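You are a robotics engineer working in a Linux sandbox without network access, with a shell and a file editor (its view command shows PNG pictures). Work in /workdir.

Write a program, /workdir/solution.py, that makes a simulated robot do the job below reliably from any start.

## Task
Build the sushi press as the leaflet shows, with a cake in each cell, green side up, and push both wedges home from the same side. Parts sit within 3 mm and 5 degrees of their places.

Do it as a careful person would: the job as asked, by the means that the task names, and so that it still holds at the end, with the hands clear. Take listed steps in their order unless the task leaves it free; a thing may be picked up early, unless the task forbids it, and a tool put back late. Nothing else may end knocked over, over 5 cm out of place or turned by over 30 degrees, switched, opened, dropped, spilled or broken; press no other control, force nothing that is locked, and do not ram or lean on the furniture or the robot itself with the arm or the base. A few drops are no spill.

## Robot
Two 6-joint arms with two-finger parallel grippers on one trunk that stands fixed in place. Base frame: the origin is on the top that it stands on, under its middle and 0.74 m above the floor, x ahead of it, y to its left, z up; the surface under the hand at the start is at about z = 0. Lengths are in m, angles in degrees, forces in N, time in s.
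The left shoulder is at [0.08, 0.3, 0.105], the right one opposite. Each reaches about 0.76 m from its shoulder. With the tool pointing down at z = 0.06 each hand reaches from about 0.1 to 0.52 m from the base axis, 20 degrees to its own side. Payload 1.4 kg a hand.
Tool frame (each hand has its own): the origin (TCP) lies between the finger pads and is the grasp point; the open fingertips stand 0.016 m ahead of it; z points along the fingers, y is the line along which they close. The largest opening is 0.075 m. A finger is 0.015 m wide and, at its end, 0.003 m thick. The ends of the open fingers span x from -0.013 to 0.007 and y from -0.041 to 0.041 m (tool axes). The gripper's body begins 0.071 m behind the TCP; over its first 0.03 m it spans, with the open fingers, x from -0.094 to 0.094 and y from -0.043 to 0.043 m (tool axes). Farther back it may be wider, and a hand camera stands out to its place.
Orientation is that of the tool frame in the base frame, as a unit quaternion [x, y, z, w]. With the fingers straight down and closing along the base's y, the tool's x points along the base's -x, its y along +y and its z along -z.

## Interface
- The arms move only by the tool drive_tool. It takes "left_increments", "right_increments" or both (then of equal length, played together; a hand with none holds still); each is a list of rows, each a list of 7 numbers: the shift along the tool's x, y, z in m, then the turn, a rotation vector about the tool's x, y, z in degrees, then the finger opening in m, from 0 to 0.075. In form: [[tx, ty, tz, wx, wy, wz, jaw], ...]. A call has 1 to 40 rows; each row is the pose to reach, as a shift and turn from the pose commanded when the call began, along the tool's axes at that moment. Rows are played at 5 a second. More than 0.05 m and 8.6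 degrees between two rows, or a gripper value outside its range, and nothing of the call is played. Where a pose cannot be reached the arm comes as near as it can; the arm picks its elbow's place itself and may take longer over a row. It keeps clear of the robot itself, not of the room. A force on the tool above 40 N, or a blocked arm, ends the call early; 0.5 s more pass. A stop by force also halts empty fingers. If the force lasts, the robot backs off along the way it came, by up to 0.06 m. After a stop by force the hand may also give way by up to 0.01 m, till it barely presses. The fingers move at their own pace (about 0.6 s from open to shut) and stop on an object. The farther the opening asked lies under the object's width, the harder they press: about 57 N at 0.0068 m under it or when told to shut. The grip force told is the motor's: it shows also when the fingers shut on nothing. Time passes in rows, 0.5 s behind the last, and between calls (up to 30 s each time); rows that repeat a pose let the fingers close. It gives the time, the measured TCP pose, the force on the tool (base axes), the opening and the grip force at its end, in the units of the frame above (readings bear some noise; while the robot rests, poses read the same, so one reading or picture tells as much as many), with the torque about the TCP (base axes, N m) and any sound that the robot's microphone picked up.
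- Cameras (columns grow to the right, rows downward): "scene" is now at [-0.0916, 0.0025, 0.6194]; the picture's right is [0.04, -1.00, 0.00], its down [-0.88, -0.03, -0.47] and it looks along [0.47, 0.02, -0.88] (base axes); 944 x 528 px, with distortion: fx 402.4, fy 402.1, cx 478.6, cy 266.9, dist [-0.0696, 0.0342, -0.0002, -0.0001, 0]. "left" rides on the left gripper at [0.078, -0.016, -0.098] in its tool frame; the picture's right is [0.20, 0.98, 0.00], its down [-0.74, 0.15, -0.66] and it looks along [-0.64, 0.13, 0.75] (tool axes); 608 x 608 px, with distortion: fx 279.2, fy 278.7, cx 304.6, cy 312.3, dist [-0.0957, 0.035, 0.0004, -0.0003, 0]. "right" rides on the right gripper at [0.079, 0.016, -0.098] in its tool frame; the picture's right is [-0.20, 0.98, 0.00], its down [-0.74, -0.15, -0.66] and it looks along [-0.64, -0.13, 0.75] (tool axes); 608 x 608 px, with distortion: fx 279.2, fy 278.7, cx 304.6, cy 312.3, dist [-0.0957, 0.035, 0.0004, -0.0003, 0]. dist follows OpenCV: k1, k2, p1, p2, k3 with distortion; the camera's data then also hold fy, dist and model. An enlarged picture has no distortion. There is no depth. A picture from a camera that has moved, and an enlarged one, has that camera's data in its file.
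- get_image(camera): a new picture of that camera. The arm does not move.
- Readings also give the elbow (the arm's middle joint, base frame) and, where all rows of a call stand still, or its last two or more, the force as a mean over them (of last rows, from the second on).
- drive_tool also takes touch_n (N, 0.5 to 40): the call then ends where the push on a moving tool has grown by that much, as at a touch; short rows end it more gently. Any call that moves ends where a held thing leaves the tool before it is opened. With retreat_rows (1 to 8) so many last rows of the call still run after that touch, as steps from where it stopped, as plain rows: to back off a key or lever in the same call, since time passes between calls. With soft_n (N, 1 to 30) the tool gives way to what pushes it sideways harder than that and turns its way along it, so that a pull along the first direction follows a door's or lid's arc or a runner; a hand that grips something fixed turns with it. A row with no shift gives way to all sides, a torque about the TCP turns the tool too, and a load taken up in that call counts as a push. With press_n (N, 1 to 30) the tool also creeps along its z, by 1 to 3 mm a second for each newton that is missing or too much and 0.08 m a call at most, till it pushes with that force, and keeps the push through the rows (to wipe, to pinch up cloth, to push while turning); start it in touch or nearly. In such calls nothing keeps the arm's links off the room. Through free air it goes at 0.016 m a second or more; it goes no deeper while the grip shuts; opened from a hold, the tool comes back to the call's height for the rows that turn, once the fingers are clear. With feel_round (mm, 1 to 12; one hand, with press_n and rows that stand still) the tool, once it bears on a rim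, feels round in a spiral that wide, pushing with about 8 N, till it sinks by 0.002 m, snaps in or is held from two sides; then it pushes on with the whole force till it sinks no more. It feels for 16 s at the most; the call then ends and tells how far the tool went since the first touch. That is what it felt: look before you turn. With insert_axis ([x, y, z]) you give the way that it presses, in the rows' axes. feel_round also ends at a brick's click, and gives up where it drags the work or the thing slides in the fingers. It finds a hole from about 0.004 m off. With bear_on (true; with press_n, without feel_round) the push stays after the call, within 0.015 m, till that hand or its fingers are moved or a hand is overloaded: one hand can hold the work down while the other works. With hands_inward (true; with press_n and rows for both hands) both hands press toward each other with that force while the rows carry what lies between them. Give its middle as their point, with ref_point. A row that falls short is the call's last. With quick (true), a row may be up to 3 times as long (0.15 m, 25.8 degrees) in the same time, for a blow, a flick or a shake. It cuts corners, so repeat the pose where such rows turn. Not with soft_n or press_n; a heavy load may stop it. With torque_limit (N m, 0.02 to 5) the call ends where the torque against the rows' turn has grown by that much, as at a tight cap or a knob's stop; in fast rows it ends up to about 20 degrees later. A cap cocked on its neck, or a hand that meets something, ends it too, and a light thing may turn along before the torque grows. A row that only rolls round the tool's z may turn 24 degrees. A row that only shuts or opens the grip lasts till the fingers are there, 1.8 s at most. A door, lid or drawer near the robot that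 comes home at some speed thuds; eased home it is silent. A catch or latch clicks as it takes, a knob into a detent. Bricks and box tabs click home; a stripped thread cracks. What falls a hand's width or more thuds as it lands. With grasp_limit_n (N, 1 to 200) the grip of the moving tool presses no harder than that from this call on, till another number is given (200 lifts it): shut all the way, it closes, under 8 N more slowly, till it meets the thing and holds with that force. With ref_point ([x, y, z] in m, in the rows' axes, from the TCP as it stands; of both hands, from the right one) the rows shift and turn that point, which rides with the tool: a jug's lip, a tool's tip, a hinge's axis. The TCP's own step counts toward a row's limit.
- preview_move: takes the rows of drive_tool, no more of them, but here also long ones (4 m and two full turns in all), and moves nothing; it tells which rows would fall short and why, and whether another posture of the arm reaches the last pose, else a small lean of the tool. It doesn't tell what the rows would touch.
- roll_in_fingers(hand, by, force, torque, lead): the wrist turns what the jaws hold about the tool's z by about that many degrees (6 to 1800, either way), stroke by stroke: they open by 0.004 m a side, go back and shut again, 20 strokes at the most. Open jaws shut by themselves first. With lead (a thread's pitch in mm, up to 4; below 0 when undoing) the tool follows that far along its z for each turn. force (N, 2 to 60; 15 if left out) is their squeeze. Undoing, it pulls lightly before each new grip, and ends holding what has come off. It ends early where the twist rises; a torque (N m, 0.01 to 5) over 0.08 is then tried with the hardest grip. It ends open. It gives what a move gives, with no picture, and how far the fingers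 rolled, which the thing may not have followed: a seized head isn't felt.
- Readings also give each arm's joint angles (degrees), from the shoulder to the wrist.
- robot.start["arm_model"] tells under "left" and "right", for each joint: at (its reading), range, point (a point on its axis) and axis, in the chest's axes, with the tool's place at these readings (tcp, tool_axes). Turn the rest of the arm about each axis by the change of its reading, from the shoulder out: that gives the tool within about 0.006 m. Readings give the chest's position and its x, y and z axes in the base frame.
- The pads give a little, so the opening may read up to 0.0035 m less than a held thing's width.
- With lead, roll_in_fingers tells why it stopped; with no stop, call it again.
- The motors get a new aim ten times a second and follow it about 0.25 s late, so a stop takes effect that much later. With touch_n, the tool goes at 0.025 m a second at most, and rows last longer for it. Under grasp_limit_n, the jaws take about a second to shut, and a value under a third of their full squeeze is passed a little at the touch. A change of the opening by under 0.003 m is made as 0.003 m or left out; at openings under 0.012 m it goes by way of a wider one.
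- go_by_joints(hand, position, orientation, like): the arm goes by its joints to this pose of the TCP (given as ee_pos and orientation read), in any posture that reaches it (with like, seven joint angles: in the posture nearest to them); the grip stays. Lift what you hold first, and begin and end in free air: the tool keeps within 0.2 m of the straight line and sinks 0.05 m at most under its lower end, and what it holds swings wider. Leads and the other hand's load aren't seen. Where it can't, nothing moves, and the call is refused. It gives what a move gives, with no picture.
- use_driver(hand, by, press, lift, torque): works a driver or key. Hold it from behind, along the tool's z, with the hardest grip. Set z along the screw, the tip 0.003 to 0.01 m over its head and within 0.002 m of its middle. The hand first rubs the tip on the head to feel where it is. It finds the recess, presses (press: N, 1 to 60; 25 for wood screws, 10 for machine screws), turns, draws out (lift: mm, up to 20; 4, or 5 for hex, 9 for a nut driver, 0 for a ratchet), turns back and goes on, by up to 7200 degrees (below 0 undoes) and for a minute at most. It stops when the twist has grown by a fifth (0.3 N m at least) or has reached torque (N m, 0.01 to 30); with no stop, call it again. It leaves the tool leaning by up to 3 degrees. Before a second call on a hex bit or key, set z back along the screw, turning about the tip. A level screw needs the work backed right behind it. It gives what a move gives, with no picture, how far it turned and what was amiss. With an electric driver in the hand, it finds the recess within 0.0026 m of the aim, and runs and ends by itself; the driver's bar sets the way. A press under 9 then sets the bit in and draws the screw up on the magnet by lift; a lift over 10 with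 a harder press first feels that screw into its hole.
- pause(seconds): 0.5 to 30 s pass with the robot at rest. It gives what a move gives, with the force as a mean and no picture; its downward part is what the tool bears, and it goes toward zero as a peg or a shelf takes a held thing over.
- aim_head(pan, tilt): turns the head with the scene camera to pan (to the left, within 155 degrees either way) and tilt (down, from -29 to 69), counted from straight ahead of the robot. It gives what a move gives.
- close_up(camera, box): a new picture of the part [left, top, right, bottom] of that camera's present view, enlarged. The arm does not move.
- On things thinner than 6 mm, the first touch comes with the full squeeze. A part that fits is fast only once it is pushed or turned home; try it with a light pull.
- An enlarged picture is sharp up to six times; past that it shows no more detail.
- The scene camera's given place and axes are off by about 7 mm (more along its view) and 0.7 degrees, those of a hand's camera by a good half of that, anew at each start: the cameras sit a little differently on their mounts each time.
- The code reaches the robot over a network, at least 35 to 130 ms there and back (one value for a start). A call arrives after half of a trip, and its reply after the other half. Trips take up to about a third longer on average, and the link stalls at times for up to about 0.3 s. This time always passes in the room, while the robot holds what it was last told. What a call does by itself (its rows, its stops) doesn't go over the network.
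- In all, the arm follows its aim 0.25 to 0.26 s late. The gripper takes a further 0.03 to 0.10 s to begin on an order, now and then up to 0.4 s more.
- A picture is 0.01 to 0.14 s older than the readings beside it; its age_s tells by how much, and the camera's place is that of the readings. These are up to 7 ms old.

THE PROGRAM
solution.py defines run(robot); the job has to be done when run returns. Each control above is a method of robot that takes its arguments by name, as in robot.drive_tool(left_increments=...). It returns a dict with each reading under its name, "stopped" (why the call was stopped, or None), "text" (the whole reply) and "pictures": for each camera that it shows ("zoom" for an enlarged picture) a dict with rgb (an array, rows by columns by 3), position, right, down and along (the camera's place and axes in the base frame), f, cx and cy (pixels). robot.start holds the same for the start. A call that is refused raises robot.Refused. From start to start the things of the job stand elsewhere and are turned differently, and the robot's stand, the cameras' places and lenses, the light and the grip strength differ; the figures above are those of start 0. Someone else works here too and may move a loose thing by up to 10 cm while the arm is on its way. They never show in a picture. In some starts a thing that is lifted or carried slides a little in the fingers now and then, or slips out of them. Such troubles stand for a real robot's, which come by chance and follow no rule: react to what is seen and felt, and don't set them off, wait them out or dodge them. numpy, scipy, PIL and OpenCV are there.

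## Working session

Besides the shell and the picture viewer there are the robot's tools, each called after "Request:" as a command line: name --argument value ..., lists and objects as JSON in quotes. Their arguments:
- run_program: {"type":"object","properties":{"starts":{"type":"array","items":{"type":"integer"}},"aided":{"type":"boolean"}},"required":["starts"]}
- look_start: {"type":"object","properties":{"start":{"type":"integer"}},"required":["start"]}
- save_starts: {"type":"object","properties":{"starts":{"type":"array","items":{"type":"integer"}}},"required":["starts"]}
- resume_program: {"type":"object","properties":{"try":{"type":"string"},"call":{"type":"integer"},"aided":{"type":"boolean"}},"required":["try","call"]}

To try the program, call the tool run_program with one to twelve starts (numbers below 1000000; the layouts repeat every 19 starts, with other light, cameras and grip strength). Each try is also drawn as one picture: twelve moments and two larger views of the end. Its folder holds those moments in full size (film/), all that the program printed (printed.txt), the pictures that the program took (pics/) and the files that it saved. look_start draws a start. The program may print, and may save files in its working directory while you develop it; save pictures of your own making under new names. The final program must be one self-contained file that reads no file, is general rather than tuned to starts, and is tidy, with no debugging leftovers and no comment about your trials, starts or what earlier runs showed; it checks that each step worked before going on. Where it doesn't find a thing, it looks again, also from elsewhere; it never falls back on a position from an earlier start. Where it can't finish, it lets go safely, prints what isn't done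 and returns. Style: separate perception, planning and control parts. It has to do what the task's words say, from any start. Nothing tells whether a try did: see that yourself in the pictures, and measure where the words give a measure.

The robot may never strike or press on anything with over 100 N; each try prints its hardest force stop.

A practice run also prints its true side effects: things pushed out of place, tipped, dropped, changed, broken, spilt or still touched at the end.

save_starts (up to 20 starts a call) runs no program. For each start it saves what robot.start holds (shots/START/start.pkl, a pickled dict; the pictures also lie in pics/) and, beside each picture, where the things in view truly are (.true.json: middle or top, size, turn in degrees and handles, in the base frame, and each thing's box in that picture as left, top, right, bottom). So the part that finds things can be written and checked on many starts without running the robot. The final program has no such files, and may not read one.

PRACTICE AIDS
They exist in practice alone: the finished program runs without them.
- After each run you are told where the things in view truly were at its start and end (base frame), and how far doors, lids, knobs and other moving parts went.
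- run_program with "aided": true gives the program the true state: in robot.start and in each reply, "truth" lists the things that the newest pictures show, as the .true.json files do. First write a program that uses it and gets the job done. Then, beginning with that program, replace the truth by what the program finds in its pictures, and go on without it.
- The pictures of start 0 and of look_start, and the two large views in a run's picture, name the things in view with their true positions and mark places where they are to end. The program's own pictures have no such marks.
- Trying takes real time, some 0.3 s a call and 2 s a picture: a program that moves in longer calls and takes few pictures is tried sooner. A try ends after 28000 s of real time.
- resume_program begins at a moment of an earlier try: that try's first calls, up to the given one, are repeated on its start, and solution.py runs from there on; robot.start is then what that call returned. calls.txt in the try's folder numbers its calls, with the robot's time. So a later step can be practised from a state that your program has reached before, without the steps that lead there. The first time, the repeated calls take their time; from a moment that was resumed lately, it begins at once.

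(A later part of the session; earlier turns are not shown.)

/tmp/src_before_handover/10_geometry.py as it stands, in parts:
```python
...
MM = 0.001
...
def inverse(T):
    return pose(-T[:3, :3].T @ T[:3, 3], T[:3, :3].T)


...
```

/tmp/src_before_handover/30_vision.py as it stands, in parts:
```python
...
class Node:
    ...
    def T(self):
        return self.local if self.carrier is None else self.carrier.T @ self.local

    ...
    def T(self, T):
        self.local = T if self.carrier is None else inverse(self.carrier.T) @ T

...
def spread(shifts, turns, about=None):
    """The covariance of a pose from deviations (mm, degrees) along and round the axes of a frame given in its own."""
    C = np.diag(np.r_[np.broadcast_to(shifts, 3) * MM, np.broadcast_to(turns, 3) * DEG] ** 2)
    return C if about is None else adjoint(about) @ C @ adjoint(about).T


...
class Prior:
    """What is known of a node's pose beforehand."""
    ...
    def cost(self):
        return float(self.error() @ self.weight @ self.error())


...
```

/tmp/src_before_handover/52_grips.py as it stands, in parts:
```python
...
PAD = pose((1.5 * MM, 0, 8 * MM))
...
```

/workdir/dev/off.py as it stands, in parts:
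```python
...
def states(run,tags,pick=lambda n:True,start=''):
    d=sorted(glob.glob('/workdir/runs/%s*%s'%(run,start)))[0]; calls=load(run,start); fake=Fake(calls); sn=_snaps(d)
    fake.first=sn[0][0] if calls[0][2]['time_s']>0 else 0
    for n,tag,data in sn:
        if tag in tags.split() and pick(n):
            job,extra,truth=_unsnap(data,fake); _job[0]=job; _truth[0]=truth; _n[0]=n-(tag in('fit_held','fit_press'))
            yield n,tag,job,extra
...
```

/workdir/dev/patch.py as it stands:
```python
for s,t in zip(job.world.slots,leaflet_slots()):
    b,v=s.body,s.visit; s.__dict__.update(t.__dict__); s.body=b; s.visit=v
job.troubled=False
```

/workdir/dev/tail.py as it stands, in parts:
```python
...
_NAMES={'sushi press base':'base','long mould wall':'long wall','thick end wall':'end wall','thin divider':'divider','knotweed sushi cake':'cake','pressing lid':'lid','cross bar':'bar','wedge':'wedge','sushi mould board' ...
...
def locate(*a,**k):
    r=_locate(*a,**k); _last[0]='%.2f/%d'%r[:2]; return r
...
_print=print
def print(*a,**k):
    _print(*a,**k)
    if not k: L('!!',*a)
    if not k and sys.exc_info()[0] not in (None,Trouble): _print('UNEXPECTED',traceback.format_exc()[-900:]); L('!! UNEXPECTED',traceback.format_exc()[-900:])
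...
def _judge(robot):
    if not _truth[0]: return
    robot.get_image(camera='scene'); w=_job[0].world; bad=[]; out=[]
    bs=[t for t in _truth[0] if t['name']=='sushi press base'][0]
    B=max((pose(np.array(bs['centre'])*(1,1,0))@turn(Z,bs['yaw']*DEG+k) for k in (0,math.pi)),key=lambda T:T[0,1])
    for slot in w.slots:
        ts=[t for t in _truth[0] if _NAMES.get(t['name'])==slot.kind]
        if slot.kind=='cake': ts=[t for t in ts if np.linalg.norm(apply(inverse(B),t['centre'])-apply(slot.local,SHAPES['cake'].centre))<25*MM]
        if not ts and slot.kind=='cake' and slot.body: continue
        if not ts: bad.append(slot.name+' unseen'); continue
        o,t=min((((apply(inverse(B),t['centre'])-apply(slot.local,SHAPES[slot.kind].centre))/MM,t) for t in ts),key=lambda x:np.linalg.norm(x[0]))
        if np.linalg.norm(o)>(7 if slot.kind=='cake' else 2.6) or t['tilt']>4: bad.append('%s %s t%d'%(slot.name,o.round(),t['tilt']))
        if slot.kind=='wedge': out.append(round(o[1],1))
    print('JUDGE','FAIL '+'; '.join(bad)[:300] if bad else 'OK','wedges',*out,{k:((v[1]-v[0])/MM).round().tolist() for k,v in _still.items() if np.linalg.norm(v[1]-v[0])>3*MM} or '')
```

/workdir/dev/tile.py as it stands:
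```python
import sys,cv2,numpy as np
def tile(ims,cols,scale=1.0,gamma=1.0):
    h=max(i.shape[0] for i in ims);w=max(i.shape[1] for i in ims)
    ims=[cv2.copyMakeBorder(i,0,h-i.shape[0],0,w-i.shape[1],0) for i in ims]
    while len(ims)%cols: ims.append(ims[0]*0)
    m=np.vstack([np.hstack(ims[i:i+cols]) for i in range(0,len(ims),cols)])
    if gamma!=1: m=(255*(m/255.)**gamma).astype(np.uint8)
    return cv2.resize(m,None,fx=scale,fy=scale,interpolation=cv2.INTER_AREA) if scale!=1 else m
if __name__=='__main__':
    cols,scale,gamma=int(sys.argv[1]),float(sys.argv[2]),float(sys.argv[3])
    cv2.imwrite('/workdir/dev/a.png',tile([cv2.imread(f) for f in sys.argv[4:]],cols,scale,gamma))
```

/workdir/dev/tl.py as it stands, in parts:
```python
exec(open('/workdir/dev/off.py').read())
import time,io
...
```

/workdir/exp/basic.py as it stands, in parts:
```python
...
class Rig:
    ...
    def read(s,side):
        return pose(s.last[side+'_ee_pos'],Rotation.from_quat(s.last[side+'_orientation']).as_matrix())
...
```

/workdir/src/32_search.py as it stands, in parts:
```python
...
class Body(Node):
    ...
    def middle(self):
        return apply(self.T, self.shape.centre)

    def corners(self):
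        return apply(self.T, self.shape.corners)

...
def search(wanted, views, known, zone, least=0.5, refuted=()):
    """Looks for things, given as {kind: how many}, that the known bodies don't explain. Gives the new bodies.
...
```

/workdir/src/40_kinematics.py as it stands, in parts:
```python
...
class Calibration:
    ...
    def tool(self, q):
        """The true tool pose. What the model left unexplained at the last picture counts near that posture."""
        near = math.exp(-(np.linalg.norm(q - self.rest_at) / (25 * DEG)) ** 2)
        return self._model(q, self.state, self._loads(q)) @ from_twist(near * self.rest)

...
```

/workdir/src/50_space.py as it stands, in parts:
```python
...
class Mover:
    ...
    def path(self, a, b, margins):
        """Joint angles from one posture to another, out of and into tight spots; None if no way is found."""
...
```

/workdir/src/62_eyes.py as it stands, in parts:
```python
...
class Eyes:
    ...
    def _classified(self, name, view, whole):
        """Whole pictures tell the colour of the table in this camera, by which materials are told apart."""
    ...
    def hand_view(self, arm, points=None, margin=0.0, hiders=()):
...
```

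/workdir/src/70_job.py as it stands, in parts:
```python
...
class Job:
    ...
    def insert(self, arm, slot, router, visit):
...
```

```bash
cd /workdir && grep -n "!!" runs/056_start62/dev.txt | cut -c1-150; n=$(grep -n "right end wall stuck" runs/056_start62/dev.txt | head -1 | cut -d: -f1); sed -n "$((n-22)),$((n+48))p" runs/056_start62/dev.txt | grep -v "drive" | cut -c1-170
```

```text
120: 431  254 #137 !! The right end wall stuck short of its place.
130: 444  260 #145 !! The right end wall stuck short of its place.
143: 459  266 #154 !! The right end wall stuck short of its place.
473:1147  831 #520 !! The right wedge does not sit in its place.
580:1340 1128 #656 !! The press is built.
582:1341 1128 #657 !! JUDGE FAIL lid [2. 2. 0.] t0 wedges 0.5 -0.0 
 400  231 #118     feel_to left 0.6 [ 0.6  0.1 -0.1] 0.4 deg
 401  232 #119     feel_to left 0.5 [-0.3  0.3  0. ] 0.4 deg
 402  234 #121     shut {'grasp_limit_n': 40.0} w 8.8 N 36.3
 406  235 #123     held True 0.62/93 moved [-0.9 -0.4 -0.4  0.4  0.4 -0.4] w 8.8 err [-1.3 -0.5  0.4] yaw -175/5 tilt 1/1
 408  235 #124     check False 0.68/1658 [0. 0. 0. 0. 0. 0.]
 411  235 #125 PUT left w10 tilt 45 cam-low jaw 20 g0.0 c1.1 drop 0.0 at [ 322.  -117.8   69. ]
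 417  244 #128     held True 0.78/96 moved [-0.1  0.2 -0.1  0.1  0.6  0.1] w 8.8 err [-3.1 -0.5  0.3] yaw -178/2 tilt 0/0
 420  247 #131     held True 0.78/96 moved [ 0.1  0.   0.  -0.  -0.4  0. ] w 8.8 err [-1.9  0.7  0.3] yaw -178/2 tilt 0/0
 421  247 #131     press left True 0.64/1020 cam moved [-0.1  0.  -1.1 -0.  -0.2  0. ] mount [-0.2 -1.7  6.1] sd [0.5 0.7 0.7]
 422  249 #132     feel_to left 1.0 [ 0.7 -0.4 -0.6] 0.4 deg
 424  251 #133     feel_to left 2.0 [ 0.1 -0.1 -2. ] 0.2 deg
 425  251 #134     held True 0.77/59 moved [-0.  -0.  -0.  -0.1 -0.2 -0.1] w 8.8 err [-1.6  0.   0.7] yaw -178/2 tilt 0/0
 427  251 #134     press left True 0.60/757 cam moved [-0.4 -0.2 -1.1 -0.  -0.  -0. ] mount [-0.2 -1.6  6. ] sd [0.5 0.7 0.6]
 428  252 #135     feel_to left 1.5 [-0.3 -1.4  0.4] 0.1 deg
 429  254 #136     feel_to left 2.9 [ 0.5 -0.4  2.9] 0.3 deg
 431  254 #137     held True 0.82/47 moved [-0.2  0.  -0.2  0.   0.   0.1] w 8.8 err [-3.  -0.4  0. ] yaw -178/2 tilt 0/1
 431  254 #137 !! The right end wall stuck short of its place.
 433  255 #139     check False 0.55/346 [0. 0. 0. 0. 0. 0.]
 437  255 #141     held True 0.70/65 moved [ 0.2 -0.   0.2 -0.1 -0.  -0.1] w 8.8 err [-3.4  0.  -0.6] yaw -178/2 tilt 0/1
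 439  255 #141     press left True 0.59/777 cam moved [-0.1  0.  -0.1 -0.  -0.1  0. ] mount [-0.2 -1.6  5.9] sd [0.5 0.7 0.6]
 440  257 #142     feel_to left 0.8 [ 0.1 -0.2 -0.8] 0.4 deg
 442  260 #144     feel_to left 3.3 [1.1 0.5 3. ] 0.7 deg
 444  260 #145     held True 0.65/62 moved [-0.2  0.1 -0.1 -0.1 -0.  -0.1] w 8.8 err [-2.  -0.2 -1.3] yaw -178/2 tilt 1/2
 444  260 #145 !! The right end wall stuck short of its place.
 447  261 #147     check False 0.56/367 [0. 0. 0. 0. 0. 0.]
 451  261 #149     held True 0.64/69 moved [ 0.  -0.   0.1  0.  -0.2  0. ] w 8.8 err [-2.  -0.4  0.4] yaw -178/2 tilt 0/1
 452  261 #149     press left True 0.59/679 cam moved [-0.4 -0.7  0.4 -0.   0.   0.2] mount [-0.2 -1.6  5.9] sd [0.5 0.7 0.6]
 453  263 #150     feel_to left 0.5 [-0.2  0.  -0.5] 0.2 deg
 455  263 #151     held True 0.75/58 moved [0.1 0.  0.  0.2 0.  0.2] w 8.8 err [-2.4 -1.2 -0.6] yaw -178/2 tilt 0/1
 456  263 #151     press left True 0.60/761 cam moved [-0.2  0.1  0.2 -0.   0.1 -0. ] mount [-0.3 -1.6  5.9] sd [0.5 0.7 0.6]
 457  265 #152     feel_to left 0.6 [ 0.   0.1 -0.6] 0.4 deg
 458  266 #153     feel_to left 3.0 [-0.3 -0.2  3. ] 0.2 deg
 459  266 #154     held True 0.78/52 moved [-0.1 -0.  -0.2 -0.2  0.2 -0.1] w 8.8 err [-2.  -0.8 -0.7] yaw -178/2 tilt 0/1
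 459  266 #154 !! The right end wall stuck short of its place.
 461  268 #156     check False 0.58/348 [0. 0. 0. 0. 0. 0.]
 464  268 #158     held True 0.79/53 moved [ 0.   0.   0.2  0.1 -0.3  0.1] w 8.8 err [-4.2 -2.6  0.1] yaw -178/2 tilt 0/1
 465  268 #158     press left True 0.54/744 cam moved [-0.1 -0.   2.6 -0.1  0.2  0.1] mount [-0.3 -1.7  6. ] sd [0.5 0.7 0.6]
 467  270 #159     feel_to left 1.8 [-0.9  0.3 -1.6] 0.4 deg
 467  271 #160     feel_to left 1.2 [-0.5 -0.9  0.5] 0.4 deg
 468  271 #161     held True 0.78/53 moved [ 0.  -0.  -0.1  0.   0.2 -0. ] w 8.8 err [-2.  -1.8 -0.8] yaw -178/2 tilt 0/0
 470  271 #161     press left True 0.54/776 cam moved [-0.   0.4  0.3 -0.   0.  -0.1] mount [-0.3 -1.7  6. ] sd [0.5 0.7 0.6]
 470  272 #162     feel_to left 1.2 [-0.2 -0.7  0.9] 0.5 deg
 472  275 #164     feel_to left 2.1 [0.9 0.1 1.9] 0.4 deg
 473  275 #165     held True 0.82/50 moved [-0.1  0.   0.1 -0.3 -0.1 -0.2] w 8.8 err [-0.1  0.7 -1. ] yaw -177/2 tilt 0/1
 474  276 #166     feel_to left 1.8 [ 1.  -0.3  1.5] 0.2 deg
 478  279 #169     press left True 0.60/785 cam moved [ 0.2  0.2 -1.6  0.1 -0.1 -0.1] mount [-0.3 -1.7  6. ] sd [0.5 0.7 0.6]
 479  279 #169     seated True 0.81/103 [ 0.5 -1.4  0.2] TRUE [ 0. -1.  0.] 0.1 deg err [-0.8 -0.6  0.2] yaw -178/2 tilt 0/0
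 484  279 #169 PICK left divider left w6 tilt 15 cam-low jaw 24 g0.6 c0.0 drop None at [419.5 268.3  41.7] 
 489  289 #174     loose divider True 0.65/260 moved [-0.3  0.6  0.6 -0.3  0.1  0. ] cam [-0.5 -0.5  0.2 -0.   0.1 -0.1] err [ 0.5 -0.6  0.1] yaw 11/11 tilt 0/0
 490  293 #176     feel_to left 1.2 [-0.6 -0.2  1. ] 0.4 deg
 491  294 #177     feel_to left 0.9 [-0.7 -0.   0.5] 0.4 deg
```

```bash
cd /workdir && cat dev/off.py; cat dev/cg.py | head -50; du -sh runs; df -h /workdir | tail -1
```

```text
# offline access to the snapshots of a run with the present code
import sys,os,glob,pickle; sys.path.insert(0,'/workdir')
os.environ['REPLAY']='1'; os.makedirs('/tmp/off',exist_ok=True); os.system('rm -rf /tmp/off/ov'); os.chdir('/tmp/off')
for f in sorted(glob.glob('/workdir/src/*.py'))+['/workdir/dev/tail.py']: exec(compile(open(f).read(),f,'exec'))
from dev.pics import *; from dev.tile import tile
_SNAP[0]=False; _log=sys.stdout
class Fake:
    def __init__(s,calls): s.calls=calls
    def close_up(s,**kw):
        _n[0]+=1; c=s.calls[_n[0]-s.first]; assert c[0]=='close_up',c[0]
        _truth[0]=c[2].get('truth') or _truth[0]
        return dict(c[2],pictures={'zoom':pic(c)})
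    class Refused(Exception): pass
def states(run,tags,pick=lambda n:True,start=''):
    d=sorted(glob.glob('/workdir/runs/%s*%s'%(run,start)))[0]; calls=load(run,start); fake=Fake(calls); sn=_snaps(d)
    fake.first=sn[0][0] if calls[0][2]['time_s']>0 else 0
    for n,tag,data in sn:
        if tag in tags.split() and pick(n):
            job,extra,truth=_unsnap(data,fake); _job[0]=job; _truth[0]=truth; _n[0]=n-(tag in('fit_held','fit_press'))
            yield n,tag,job,extra
def show(files,cols=4,scale=.62): cv2.imwrite('/workdir/dev/a.png',tile([cv2.imread(f) for f in files],cols,scale))
import re,glob,sys,numpy as np
rows=[]
for d in sorted(glob.glob('runs/0*_start*')):
    n=int(d[5:8])
    if n<27 or 39<=n<=44: continue
    try: ls=open(d+'/dev.txt').read().split('\n')
    except: continue
    cur=None
    for l in ls:
        m=re.search(r'PICK \w+ cake (\w+) w(\d+) tilt (\d+).*jaw (\d+)',l)
        if m: cur=(m[1],int(m[2]),int(m[3]),int(m[4])); k=0
        m=re.search(r"shut \{'grasp_limit_n': 2.0\} w ([\d.]+) N ([\d.]+)",l)
        if m and cur: rows.append((d[5:],)+cur+(k,cur[1]-float(m[1]),float(m[2]))); k+=1
for side in('left','right'):
  for first in (1,0):
    x=np.array([r[6] for r in rows if r[1]==side and (r[5]==0)==first])
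    print(side,'first' if first else 'later',len(x),np.histogram(x,np.arange(-1,14))[0])
print(np.arange(-1,14))
for r in rows:
    if r[6]>8.9: print(*r[:6],'%.1f'%r[6],r[7])
20G	runs
/dev/vda        252G   21G   61G  26% /
```

```bash
cd /workdir && sed -i 's/else 2.6) or t/else 2.9) or t/' dev/tail.py && cat > dev/hw.py <<'EOF'
# tight vs wide held fits
import sys; sys.path.insert(0,'/workdir')
exec(open('/workdir/dev/off.py').read())
L=lambda *a:None
_draw=lambda *a:None
for spec in sys.argv[1:]:
    run,start=spec.split(':'); prev=None
    for n,tag,job,extra in states(run,'fit_held',start='start'+start):
        arm=extra[0]; body=arm.held
        if body.kind=='cake': continue
        try: view=job.eyes._classified(arm.side,job.eyes.hand_view(arm,body.corners(),10*MM),False)
        except Exception as e: continue
        taken=arm.camera.T@arm.held_at; pads=inverse(taken)@arm.tool()@PAD; off=.4; out=[]
        for shifts,turns in (((0.7,1.2*off,0.7),(off,1,off)),((6,1.5*off,6),(1.5*off,10,1.5*off))):
            prior=Prior(body,spread(shifts,turns,pads),taken); body.T=taken
            share,number,_=locate([(view,body)],job.world.bodies,prior,4); share*=number/(number+5)
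            ts=[t for t in _truth[0] if _NAMES.get(t['name'])==body.kind]
            e=min(((body.middle()-t['centre'])/MM for t in ts),key=np.linalg.norm) if ts else np.zeros(3)
            out.append((share,number,prior.cost(),body.corners(),e))
        d=np.linalg.norm(out[0][3]-out[1][3],axis=1).max()/MM
        _print(spec,n,body.kind.replace(' ','_'),'%.3f %.3f %d %.1f d %.1f'%(out[0][0],out[1][0],out[0][1],out[1][2],d),out[0][4],out[1][4],flush=True)
EOF
(timeout 560 python3 dev/hw.py 056:58 056:59 056:60 056:61 056:62 055:57 055:64 055:65 055:66 055:67 > /tmp/hw1.txt 2>&1 &
timeout 560 python3 dev/hw.py 056:63 056:49 056:52 056:53 056:76 055:55 055:50 055:51 055:54 055:56 > /tmp/hw2.txt 2>&1; wait); wc -l /tmp/hw?.txt; tail -3 /tmp/hw1.txt
```

```text
  564 /tmp/hw1.txt
  491 /tmp/hw2.txt
 1055 total
055:67 511 wedge 0.781 0.773 91 0.3 d 1.1 [ 3.7  6.8 -1.7] [ 4.6  6.6 -2.3]
055:67 514 wedge 0.745 0.732 91 0.1 d 1.2 [ 3.6  7.9 -1.7] [ 4.4  7.8 -2.3]
055:67 517 wedge 0.725 0.708 86 0.1 d 1.0 [ 4.   7.7 -1.5] [ 4.7  7.6 -1.9]
```

```bash
cd /workdir && cat /tmp/hw?.txt | awk '$9>1.8 && $5>$4+0.005' | cut -c1-130 | head -70; echo; cat /tmp/hw?.txt | awk '$9>1.8' | wc -l
```

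```text
056:58 48 long_wall 0.479 0.781 207 4.2 d 12.6 [-5.7 -5.3 10. ] [-3.  -5.9 -0.4]
056:58 53 long_wall 0.733 0.748 216 0.2 d 3.5 [-3.5 -4.4  0.8] [-3.8 -3.9  0.4]
056:58 131 long_wall 0.762 0.778 209 0.3 d 3.9 [-3.  -5.  -0.1] [-2.9 -4.7 -1.5]
056:58 134 long_wall 0.757 0.778 205 0.2 d 3.2 [-2.8 -4.7  1.1] [-2.7 -4.4 -0.4]
056:58 137 long_wall 0.763 0.784 204 0.2 d 4.1 [-2.  -4.5  1.6] [-1.9 -4.   0. ]
056:58 145 long_wall 0.696 0.783 209 1.0 d 5.7 [-2.  -2.8  3.9] [-1.6 -4.5  0. ]
056:58 147 long_wall 0.680 0.769 210 1.2 d 6.0 [-1.6 -2.5  4.2] [-1.2 -3.8 -0.3]
056:58 155 long_wall 0.684 0.760 208 1.3 d 5.8 [-1.9 -3.2  4.3] [-1.4 -4.6 -0.4]
056:58 157 long_wall 0.694 0.765 207 1.2 d 5.9 [-3.3 -3.9  4.3] [-2.8 -5.8  0.4]
056:58 165 long_wall 0.715 0.780 209 1.3 d 6.9 [-1.6 -1.3  4.5] [-1.1 -2.4  0.1]
056:58 168 long_wall 0.700 0.775 206 1.2 d 5.5 [-1.7 -2.7  4.2] [-1.2 -3.9  0.1]
056:58 175 long_wall 0.690 0.763 208 1.3 d 5.8 [-2.6 -4.2  3.8] [-2.1 -5.6 -0.6]
056:58 178 long_wall 0.712 0.777 207 1.2 d 5.6 [-3.6 -5.   3.9] [-3.2 -6.2 -0.5]
056:58 180 long_wall 0.690 0.762 211 1.2 d 5.6 [-2.3 -3.1  4.7] [-1.8 -4.4  0.3]
056:58 182 long_wall 0.702 0.773 211 1.2 d 6.1 [-2.8 -3.4  4.7] [-2.4 -4.5  0.3]
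056:58 189 long_wall 0.660 0.764 211 1.4 d 5.7 [-0.6 -1.3  4.3] [-0.1 -3.1 -0.3]
056:58 192 long_wall 0.652 0.754 207 1.6 d 5.2 [-1.5 -1.2  4.3] [-1.  -2.9 -0.5]
056:58 195 long_wall 0.667 0.768 204 1.4 d 6.5 [-1.1 -2.4  3.6] [-0.7 -4.3 -0.6]
056:58 203 long_wall 0.682 0.772 207 0.9 d 4.6 [-2.8 -3.   3.6] [-2.4 -4.6 -0.3]
056:58 206 long_wall 0.694 0.767 206 1.1 d 6.4 [-3.4 -4.   4.1] [-2.9 -5.1 -0.4]
056:58 208 long_wall 0.686 0.759 208 0.9 d 4.6 [-1.8 -3.   4.6] [-1.4 -4.5  0.7]
056:58 215 long_wall 0.670 0.759 209 1.1 d 5.7 [-1.7 -2.8  4. ] [-1.3 -4.5 -0.4]
056:58 218 long_wall 0.670 0.760 210 1.2 d 6.6 [-2.5 -2.7  3.7] [-2.  -4.7 -0.5]
056:58 226 long_wall 0.668 0.761 210 1.6 d 6.5 [-1.6 -1.4  4.2] [-1.1 -3.4  0.1]
056:58 233 long_wall 0.658 0.758 207 1.6 d 7.5 [-2.5 -2.6  3.8] [-2.  -4.8 -0.3]
056:58 236 long_wall 0.662 0.757 206 1.7 d 7.2 [-2.6 -2.5  4.1] [-2.1 -4.6 -0.3]
056:58 243 long_wall 0.677 0.768 208 1.2 d 5.9 [-2.7 -3.5  4.1] [-2.2 -5.3 -0.1]
056:58 245 long_wall 0.660 0.749 209 1.1 d 6.3 [-3.1 -4.3  3.9] [-2.6 -6.2 -0.3]
056:58 247 long_wall 0.687 0.769 210 1.1 d 5.9 [-2.  -3.2  4. ] [-1.5 -5.  -0.1]
056:58 249 long_wall 0.681 0.762 210 1.0 d 6.1 [-3.  -2.9  4.1] [-2.5 -4.7 -0.1]
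056:58 256 long_wall 0.664 0.770 211 1.1 d 6.8 [-2.  -2.2  4.9] [-1.5 -4.2  0.8]
056:58 258 long_wall 0.664 0.759 209 1.0 d 6.6 [-0.8 -1.4  4.8] [-0.4 -3.5  0.9]
056:58 261 long_wall 0.674 0.771 208 1.3 d 5.3 [-0.8 -0.3  3.7] [-0.4 -2.  -0.9]
056:58 263 long_wall 0.644 0.771 222 1.3 d 5.1 [-1.4 -2.4  4.5] [-0.9 -4.1 -0.1]
056:58 379 divider 0.823 0.843 132 0.3 d 1.9 [-2.7 -5.3 -0.6] [-2.  -5.1 -2. ]
056:58 650 wedge 0.686 0.758 55 1.1 d 3.1 [-1.8 -5.5  1.2] [ 0.1 -4.  -0.4]
056:58 655 wedge 0.504 0.628 62 1.3 d 4.1 [-2.  -3.4  0.8] [-0.3 -4.  -1.7]
056:59 132 end_wall 0.629 0.714 187 0.4 d 2.4 [-4.6  8.3  1.2] [-4.5 10.2  0.6]
056:59 535 wedge 0.750 0.801 85 0.3 d 2.1 [-2.5  8.7 -0.6] [-2.4 10.2 -1.8]
056:60 110 end_wall 0.699 0.737 84 0.8 d 2.0 [-9.7 -6.8 -0.1] [-9.1 -6.6 -1.1]
056:60 583 wedge 0.683 0.718 121 1.5 d 2.3 [-10.3  -3.4   0.4] [-10.3  -3.2  -0.3]
056:60 605 wedge 0.715 0.780 69 0.8 d 2.5 [-10.7  -3.   -0.2] [-10.5  -1.3  -1.5]
056:61 44 long_wall 0.785 0.796 160 0.1 d 2.6 [-6.8  8.5  1.7] [-6.5  7.9  0. ]
056:61 64 long_wall 0.766 0.780 221 0.4 d 3.9 [-10.6  10.9  -0.1] [-10.8  10.8  -1.5]
056:61 213 divider 0.790 0.817 131 0.8 d 1.9 [-9.5  8.2  0.6] [-10.2   8.1   2.1]
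056:61 402 bar 0.617 0.629 269 0.7 d 5.1 [-0.9  5.8  0.3] [ 4.1  5.7 -0.1]
056:61 406 bar 0.652 0.701 271 2.9 d 5.0 [-6.5  4.   0.2] [-6.1  8.9 -0.1]
056:61 409 bar 0.635 0.684 272 2.8 d 4.7 [-5.2  3.4  0.7] [-4.8  8.1  0.4]
056:61 496 wedge 0.717 0.774 68 0.8 d 2.2 [-3.1  5.2 -0.3] [-4.   6.1 -1.6]
056:62 65 long_wall 0.791 0.804 204 0.7 d 2.2 [-1.6 -0.7 -0.1] [-1.6 -0.5  0.5]
056:62 71 long_wall 0.707 0.774 195 0.8 d 5.3 [-1.5 -0.8  2.1] [-1.2 -0.9 -0.6]
056:62 74 long_wall 0.711 0.762 195 0.7 d 5.3 [-0.5 -1.3  3.7] [-0.2 -1.3  0.8]
056:62 104 end_wall 0.787 0.798 155 0.9 d 2.8 [-0.8 -1.1  1. ] [-2.8 -1.3  1.5]
056:62 131 end_wall 0.743 0.775 96 0.2 d 2.0 [-1.9  0.7  0.3] [-1.1  0.9 -0.6]
056:62 141 end_wall 0.636 0.648 61 0.3 d 3.3 [-3.4  0.  -0.6] [-4.1 -0.   1. ]
056:62 165 end_wall 0.744 0.759 50 1.0 d 2.7 [-0.1  0.7 -1. ] [ 0.2  0.9 -2.2]
056:62 393 bar 0.622 0.654 253 1.8 d 2.8 [61.8 -7.   4.3] [60.1 -6.6  5. ]
056:62 490 wedge 0.701 0.810 63 1.4 d 2.4 [-0.5 -0.9  0.7] [-2.   0.2 -0.6]
056:62 495 wedge 0.523 0.807 77 1.3 d 8.2 [-0.7 -1.4  3.1] [ 2.7 -2.1 -2. ]
056:62 539 wedge 0.618 0.633 50 0.4 d 1.9 [-1.  -1.1 -0.2] [-1.9 -1.3  1.1]
055:57 538 bar 0.695 0.723 263 3.0 d 6.8 [-3.6 -4.5 -0.1] [-10.3  -4.1   0.3]
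055:57 664 wedge 0.688 0.759 64 0.6 d 2.0 [ 4.  -2.4  0.1] [ 5.2 -3.3 -1. ]
055:64 52 long_wall 0.769 0.788 156 0.2 d 2.4 [-4.6 -2.   0.2] [-4.8 -1.6  1.7]
055:64 292 divider 0.837 0.850 109 0.3 d 1.9 [-5.1 -3.  -0.3] [-4.2 -3.  -1.5]
055:64 477 bar 0.636 0.666 255 1.5 d 4.2 [-5.7 -3.9  4.1] [-1.9 -4.9  4.4]
055:64 481 bar 0.717 0.730 210 0.7 d 2.4 [-5.5 -6.1  1.1] [-5.7 -8.4  1.3]
055:64 484 bar 0.702 0.733 210 0.8 d 3.4 [-4.5 -5.7  0.4] [-4.4 -2.3  0.2]
055:67 101 long_wall 0.707 0.741 218 2.5 d 2.9 [-2.1  9.3  0. ] [-2.2  8.1  0.9]
055:67 111 long_wall 0.719 0.736 215 0.2 d 2.5 [0.2 8.9 0. ] [0.2 7.9 0.4]
055:67 254 divider 0.701 0.719 74 0.3 d 3.4 [0.8 9.1 0.8] [-0.   9.1  2.4]

146
```

```bash
cd /workdir && awk '{n=substr($3,2)+0} n>=478 && n<=560' runs/056_start62/dev.txt | grep -v "drive" | cut -c1-170
```

```text
1089  782 #483     loose wedge True 0.31/274 moved [ 1.1 -1.  -0.1  0.4 -0.2  1.4] cam [-0.1 -0.1 -0.8  0.2  0.2  0.2] err [-0.  -1.2 -0.1] yaw 61/62 tilt 0/0
1091  786 #485     feel_to left 1.0 [ 0.4  0.8 -0.5] 0.1 deg
1092  787 #486     feel_to left 0.5 [0.3 0.4 0.2] 0.1 deg
1093  790 #488     shut {'grasp_limit_n': 40.0} w 13.3 N 35.1
1095  791 #490     held True 0.77/63 moved [-2.2 -0.3 -0.6 -0.   0.8  0.3] w 13.3 err [-0.5 -0.9  0.6] yaw 61/61 tilt 1/0
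1097  791 #491     check False 0.80/281 [0. 0. 0. 0. 0. 0.]
1097  791 #491 PUT right w14 tilt 16 cam-low jaw 24 g0.0 c0.2 drop 0.0035 at [ 346.6 -153.5  129.9]
1104  801 #495     held True 0.86/74 moved [-1.2 -0.3  5.1  0.1  5.4  0.2] w 12.9 err [ 2.7 -2.1 -2. ] yaw -88/-87 tilt 5/5
1106  801 #496     check False 0.61/2711 [0. 0. 0. 0. 0. 0.]
1106  801 #496 PUT right w14 tilt 21 cam-low jaw 24 g0.0 c0.3 drop 0.0035 at [ 342.9 -153.4  134.1]
1109  804 #498     held True 0.79/74 moved [ 0.   0.  -0.  -0.  -0.1 -0. ] w 12.9 err [ 2.5 -1.6 -1.6] yaw -88/-88 tilt 0/0
1112  807 #501     held True 0.77/74 moved [-0.   0.  -0.   0.   0.1  0. ] w 12.9 err [ 3.3 -1.2 -2. ] yaw -88/-88 tilt 0/0
1114  807 #501     press right True 0.60/553 cam moved [ 0.5  0.5 -3.  -0.   0.1  0.3] mount [-3.  -0.6 -8. ] sd [0.5 0.6 0.5]
1116  809 #502     feel_to left 1.3 [-1.1 -0.1  0.7] 0.2 deg
1117  809 #503     held True 0.76/72 moved [ 0.  0.  0.  0. -0. -0.] w 12.9 err [ 0.7 -1.1 -0.1] yaw -88/-88 tilt 0/0
1120  809 #503     press right True 0.64/556 cam moved [ 0.3  0.  -0.4  0.  -0.  -0. ] mount [-3.  -0.6 -8.1] sd [0.5 0.6 0.5]
1121  811 #504     feel_to left 1.0 [-0.7 -0.7  0. ] 0.1 deg
1123  813 #505     feel_to left 0.6 [-0.3 -0.2 -0.4] 0.2 deg
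1124  813 #506     held True 0.82/73 moved [-0.  -0.   0.   0.   0.   0.1] w 12.9 err [ 0.3 -1.6  0.3] yaw -88/-88 tilt 0/0
1125  813 #506     pushed True 0.60/435 wedge by [-1.4  0.6  0.9]
1127  815 #507     feel_to left 1.4 [-0.2  0.9  1. ] 0.3 deg
1132  819 #510     feel_to left 11.0 [-10.8  -2.3   0.2] 2.4 deg
1137  822 #513     press right True 0.64/527 cam moved [-0.6  0.5 -0.8  0.1  0.   0.2] mount [-3.  -0.6 -8.2] sd [0.5 0.6 0.5]
1139  822 #513     seated False 0.28/165 [ 0. -0. -0.] TRUE [  14.6 -152.6 -112.7] 0.0 deg err [152.9  19.3 112.8] yaw -88/-175 tilt 0/90
1143  827 #517     press right True 0.73/363 cam moved [-0.6 -0.1 -0.2 -0.  -0.1  0. ] mount [-3.  -0.5 -8.2] sd [0.5 0.6 0.5]
1144  827 #517     seated False 0.15/224 [ 0. -0. -0.] TRUE [  14.6 -152.6 -112.7] 0.0 deg err [152.9  19.3 112.8] yaw -88/-175 tilt 0/90
1147  831 #520     press right True 0.74/308 cam moved [ 0.1  0.3 -0.   0.  -0.   0.1] mount [-3.  -0.5 -8.2] sd [0.5 0.6 0.5]
1147  831 #520     seated False 0.19/191 [ 0. -0. -0.] TRUE [  14.6 -152.6 -112.7] 0.0 deg err [152.9  19.3 112.8] yaw -88/-175 tilt 0/90
1147  831 #520 !! The right wedge does not sit in its place.
1163  840 #527     check False 0.63/9664 [-0.2 -1.   0.  -0.  -0.   0.3]
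1166  840 #527   survey: missing {} cam [-0.7 -2.8 -5.6 -0.8  0.1 -0.1]
1166  840 #527       base        q0.66 [376.1 -30.4  70.2] tilt 0 err [ 0.1 -0.4  0.2] yaw -88/-88 tilt 0/0
1166  840 #527       mould board q0.66 [363.5 287.2   4. ] tilt 0 
1166  840 #527       cake board  q0.61 [ 365.  -343.6    4. ] tilt 0 
1166  840 #527       leaflet     q0.00 [627.6 -50.1 135.1] tilt 1 
1166  840 #527       cake        q0.85 [378.2 -86.4  42.8] tilt 0 err [-0.8 -0.4 -0.2] yaw -88/91 tilt 0/0
1166  840 #527       cake        q0.84 [376.1 -30.4  42.8] tilt 0 err [ 0.1 -0.4 -0.2] yaw 92/92 tilt 0/0
1166  840 #527       cake        q0.71 [373.9  25.5  42.8] tilt 0 err [-0.1  0.5 -0.2] yaw -88/92 tilt 0/0
1166  840 #527       long wall   q0.71 [409.  -29.2  44. ] tilt 0 err [-1.  -0.2  0. ] yaw 92/-88 tilt 0/2
1166  840 #527       long wall   q0.70 [343.1 -31.7  44. ] tilt 0 err [ 0.1 -0.7  0. ] yaw -88/92 tilt 0/0
1166  840 #527       lid         q0.62 [376.1 -30.4  77. ] tilt 0 err [-1.9  0.6  0. ] yaw 92/92 tilt 0/0
1166  840 #527       bar         q0.49 [376.1 -30.4 103. ] tilt 0 err [ 0.1 -1.4  0. ] yaw -88/92 tilt 0/0
1166  840 #527       end wall    q0.76 [372.7  55.5  47. ] tilt 0 err [-1.3 -0.5 -0. ] yaw -178/-178 tilt 0/0
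1166  840 #527       end wall    q0.68 [ 379.4 -116.4   47. ] tilt 0 err [-0.6 -0.4  0. ] yaw -178/2 tilt 0/0
1166  840 #527       divider     q0.66 [375.   -2.5  47. ] tilt 0 err [-1.  -0.5  0. ] yaw 2/2 tilt 0/0
1166  840 #527       divider     q0.65 [377.2 -58.4  47. ] tilt 0 err [-0.8 -0.4  0. ] yaw 2/2 tilt 0/1
1166  840 #527       wedge       q0.55 [360.4  91.5 120.2] tilt 6 err [ 3.4 -1.5  0.2] yaw -88/-88 tilt 6/7
1166  840 #527       wedge       q0.72 [ 222.9 -172.2    8.1] tilt 90 err [-1.1 -0.2  1.1] yaw -178/-175 tilt 90/90
1172  840 #527 PICK right wedge right w11 tilt 2  jaw 37 g2.9 c0.3 drop None at [ 203.6 -174.1   20.5] 
1181  861 #532     loose wedge True 0.42/325 moved [-1.6 -0.5  0.1 -0.3  1.6 -0.8] cam [ 0.4  0.7 -0.4  0.2 -0.   0.1] err [-0.6 -0.1 -0.3] yaw 129/-175 tilt 88/90
1182  865 #534     feel_to left 1.2 [0.  0.6 1. ] 0.2 deg
1182  866 #535     feel_to left 1.7 [0.7 0.4 1.5] 0.1 deg
1183  868 #537     shut {'grasp_limit_n': 40.0} w 10.5 N 37.1
1185  869 #539     held True 0.70/53 moved [-0.6 -0.5 -0.5 -0.  -0.2 -0.1] w 10.5 err [-0.9 -1.1 -0.2] yaw 129/119 tilt 88/89
1188  869 #540     check False 0.59/2047 [0. 0. 0. 0. 0. 0.]
1192  869 #540 PUT right w11 tilt 45 cam-low jaw 23 g0.0 c13.6 drop None at [146.2 -21.7  84.3] HANDOVER to left w14 tilt 45  jaw 26 g0.7 c13.6 drop None at [155.   22.2 
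1197  878 #543     held True 0.73/64 moved [ 0.   0.  -0.2 -0.  -0.3 -0.1] w 10.5 err [0.6 1.8 2. ] yaw -120/-120 tilt 70/69
1203  888 #547     offered 0.77/102 hand by [2.3 3.8 3.8] err [0.6 1.8 2. ] yaw -120/-120 tilt 70/69
1204  891 #549     feel_to left 1.4 [-0.5  1.1  0.7] 0.2 deg
1205  892 #550     feel_to left 1.8 [-1.3  0.5  1.2] 0.3 deg
1206  894 #552     shut {'grasp_limit_n': 40.0} w 13.3 N 32.2
1214  909 #558     held True 0.87/48 moved [ 1.  -0.3  1.1  0.1 -1.7 -0.1] w 13.3 err [0.3 1.2 2. ] yaw -120/-119 tilt 68/68
1218  909 #559     check False 0.63/1563 [0. 0. 0. 0. 0. 0.]
1218  909 #559 PUT left w14 tilt 58 cam-low jaw 24 g0.0 c1.4 drop 0.0035 at [ 342.6 -153.6  126.4]
```

```bash
cd /workdir && awk '{n=substr($3,2)+0} n>=504 && n<=513' runs/056_start62/dev.txt | cut -c1-200; ls runs/056_start62/ov | awk -F_ '$1>=503 && $1<=513'; python3 dev/tile.py 4 0.6 1 $(ls runs/056_start62/ov/* | awk -F/ '{split($NF,a,"_"); if (a[1]>=503 && a[1]<=513) print}')
```

```text
1121  809 #504       drive right 2 [-0.3 -0.3  0.4] {'touch_n': 8.0} F [-0.7 -0.1  0. ] w 12.9   
1121  811 #504     feel_to left 1.0 [-0.7 -0.7  0. ] 0.1 deg
1123  811 #505       drive right 4 [-17.9  -0.7   9.3] {'touch_n': 5.0} F [-2.  -0.6 -0.9] w 12.9   
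1123  813 #505     feel_to left 0.6 [-0.3 -0.2 -0.4] 0.2 deg
1124  813 #506     held True 0.82/73 moved [-0.  -0.   0.   0.   0.   0.1] w 12.9 err [ 0.3 -1.6  0.3] yaw -88/-88 tilt 0/0
1125  813 #506     pushed True 0.60/435 wedge by [-1.4  0.6  0.9]
1127  813 #507       drive right 2 [1.  0.  2.3] {'touch_n': 5.0} F [ 0.  -1.1  1.8] w 12.9   
1127  815 #507     feel_to left 1.4 [-0.2  0.9  1. ] 0.3 deg
1129  815 #508       drive right 4 [-20.5  -0.9   9.3] {'touch_n': 5.0} F [ 1.1 -0.3  2.1] w 12.9 stopped in row 3 (right hand): the force on the tool changed by as muc  
1131  816 #509       drive right 3 [-12.3  -0.9   5.4] {'touch_n': 8.0} F [0.9 0.  1.9] w 12.9 stopped in row 3 (right hand): the force on the tool changed by as muc  
1132  818 #510       drive right 3 [-11.8   0.4   4.2] {'touch_n': 12.8} F [-5.2 -0.5  2.1] w 12.9   
1132  819 #510     feel_to left 11.0 [-10.8  -2.3   0.2] 2.4 deg
1137  822 #513     press right True 0.64/527 cam moved [-0.6  0.5 -0.8  0.1  0.   0.2] mount [-3.  -0.6 -8.2] sd [0.5 0.6 0.5]
1139  822 #513     seated False 0.28/165 [ 0. -0. -0.] TRUE [  14.6 -152.6 -112.7] 0.0 deg err [152.9  19.3 112.8] yaw -88/-175 tilt 0/90
503_155_held.jpg
503_156_press.jpg
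506_157_held.jpg
506_158_pushed.jpg
513_159_seated.jpg
```

View /workdir/dev/a.png

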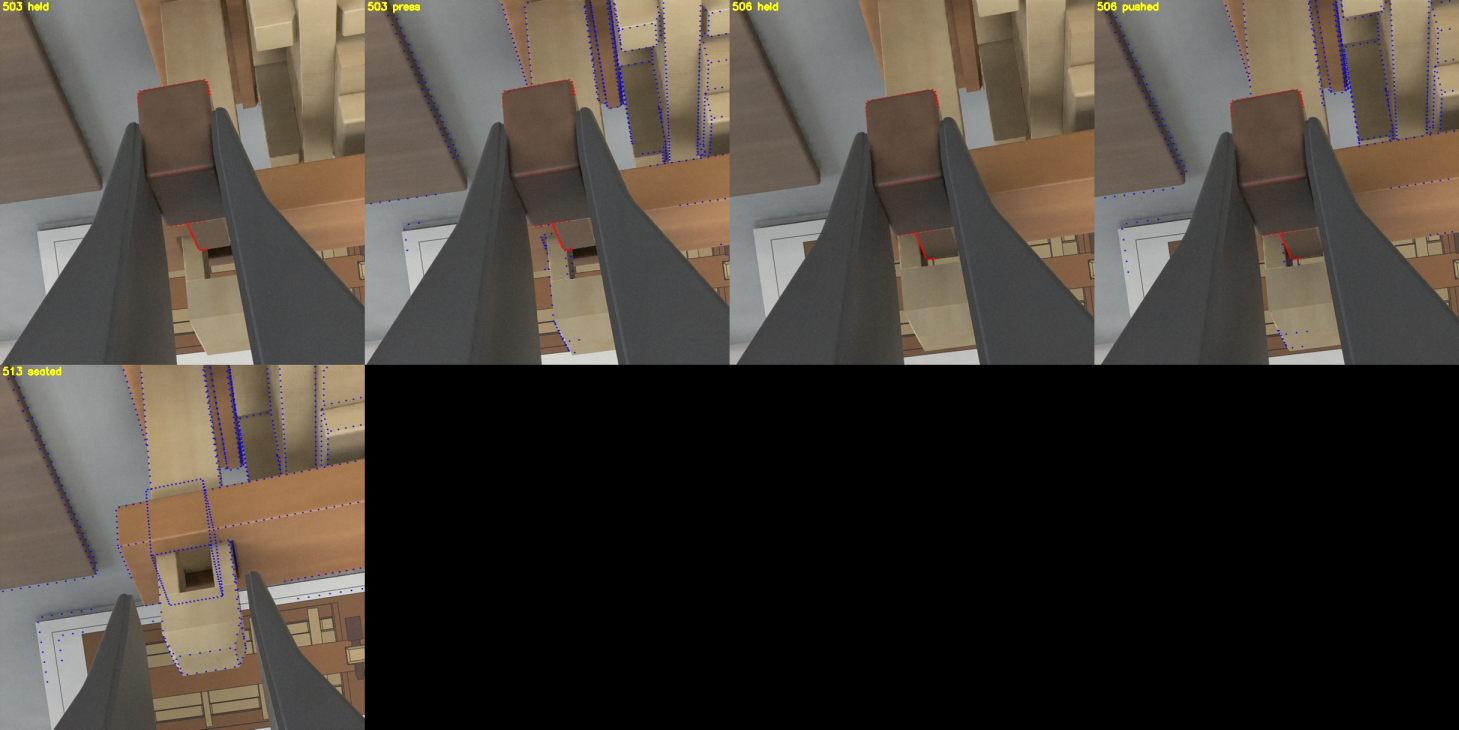

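```bash
cd /workdir && python3 - <<'EOF'
import glob,re
for d in sorted(glob.glob('runs/05[2-6]_start*')):
    ls=open(d+'/dev.txt').read().split('\n'); out=[]
    for i,l in enumerate(ls):
        if ' pushed ' in l:
            f=[]; s=''
            for m in ls[i+1:i+16]:
                if 'stuck' in m: s='STUCK'; break
                if 'feel_to' in m: f.append(re.search(r'left ([\d.]+)',m)[1])
                if 'seated' in m: s=re.search(r'TRUE \[[^\]]*\]',m); s=re.sub(r'\s+',' ',s[0][5:]) if s else ''; break
            out.append('%s:%s %s'%(re.search(r'#(\d+)',l)[1],f[-1] if f else '-',s))
    print(d[5:],' | '.join(out))
EOF
```

```text
052_start46 
053_start46 1064:1.1 [ 0. -4.8 1.3] | 1094:2.6 [ 0. -6.8 0.3]
054_start48 1261:12.0 [ -0. -19.8 -1.8] | 1291:- STUCK | 1298:- STUCK | 1308:1.8 [-0. -8.8 0.3]
055_start50 499:0.1 [-0.2 -7.5 1.3] | 551:3.0 [-0.4 -5.6 1.3]
055_start51 452:1.9 [ 0. -8.8 0.3] | 482:2.3 [-0. -5.8 1.3]
055_start54 470:5.9 [ 1. -18.8 -1.8] | 503:3.2 [ -1. -12.8 0.3]
055_start55 590:3.5 [ 1.5 -21.7 -2.8] | 620:2.2 [-1.2 -6.9 0.2]
055_start56 508:0.9 [ 0.4 -4.4 1.3] | 540:2.3 [-0.4 -7.1 0.3]
055_start57 600:1.0 [-0.3 -5.1 1.3] | 674:1.9 [-0.6 -7.4 1.3]
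055_start64 520:0.3 [ 0. -5.8 1.3] | 574:- STUCK | 583:1.0 [ 0. -3.8 1.3]
055_start65 505:0.7 [ 0. -4.8 1.3] | 534:1.6 [ 0. -7.8 0.3]
055_start66 521:- STUCK | 530:2.5 [ 0.4 -6.6 1.2] | 584:- STUCK | 593:2.4 [-1.5 -9.2 0.2]
055_start67 474:1.0 [-0. 0.2 0.3] | 511:- STUCK | 517:2.0 [-0. -4.8 1.3]
056_start49 508:1.1 [ 1. -4.8 1.3] | 537:5.6 [ 0. -14.8 -0.8]
056_start52 523:2.4 [-1. -9.8 0.3] | 578:1.5 [ 0. -6.8 1.3]
056_start53 433:2.9 [ 1. -4.8 1.3] | 489:3.1 [ 0. -9.8 0.3]
056_start58 624:0.7 [ 0. -7.8 0.3] | 663:1.4 [ 0. -6.8 0.3]
056_start59 516:7.8 [ 0.4 -19.9 -1.8] | 545:1.0 [-0.8 -4.6 1.2]
056_start60 537:1.2 [ 0. -5.8 1.3] | 615:- STUCK | 621:1.2 [ 0. -4.8 1.3]
056_start61 477:0.8 [-0.8 -4. 1.3] | 507:1.5 [-0.5 -7.5 0.3]
056_start62 447:1.3 [-0.4 -6.5 0.3] | 506:11.0 [ 14.6 -152.6 -112.7] | 572:1.7 [-1.2 -4. 1.3]
056_start63 487:0.5 [ 0. -4.8 1.3] | 516:1.0 [ 0. -6.8 1.3]
056_start76 564:1.6 [-0.3 -5.1 1.3] | 626:- STUCK | 632:1.8 [ 0.4 -7.5 0.3]
```

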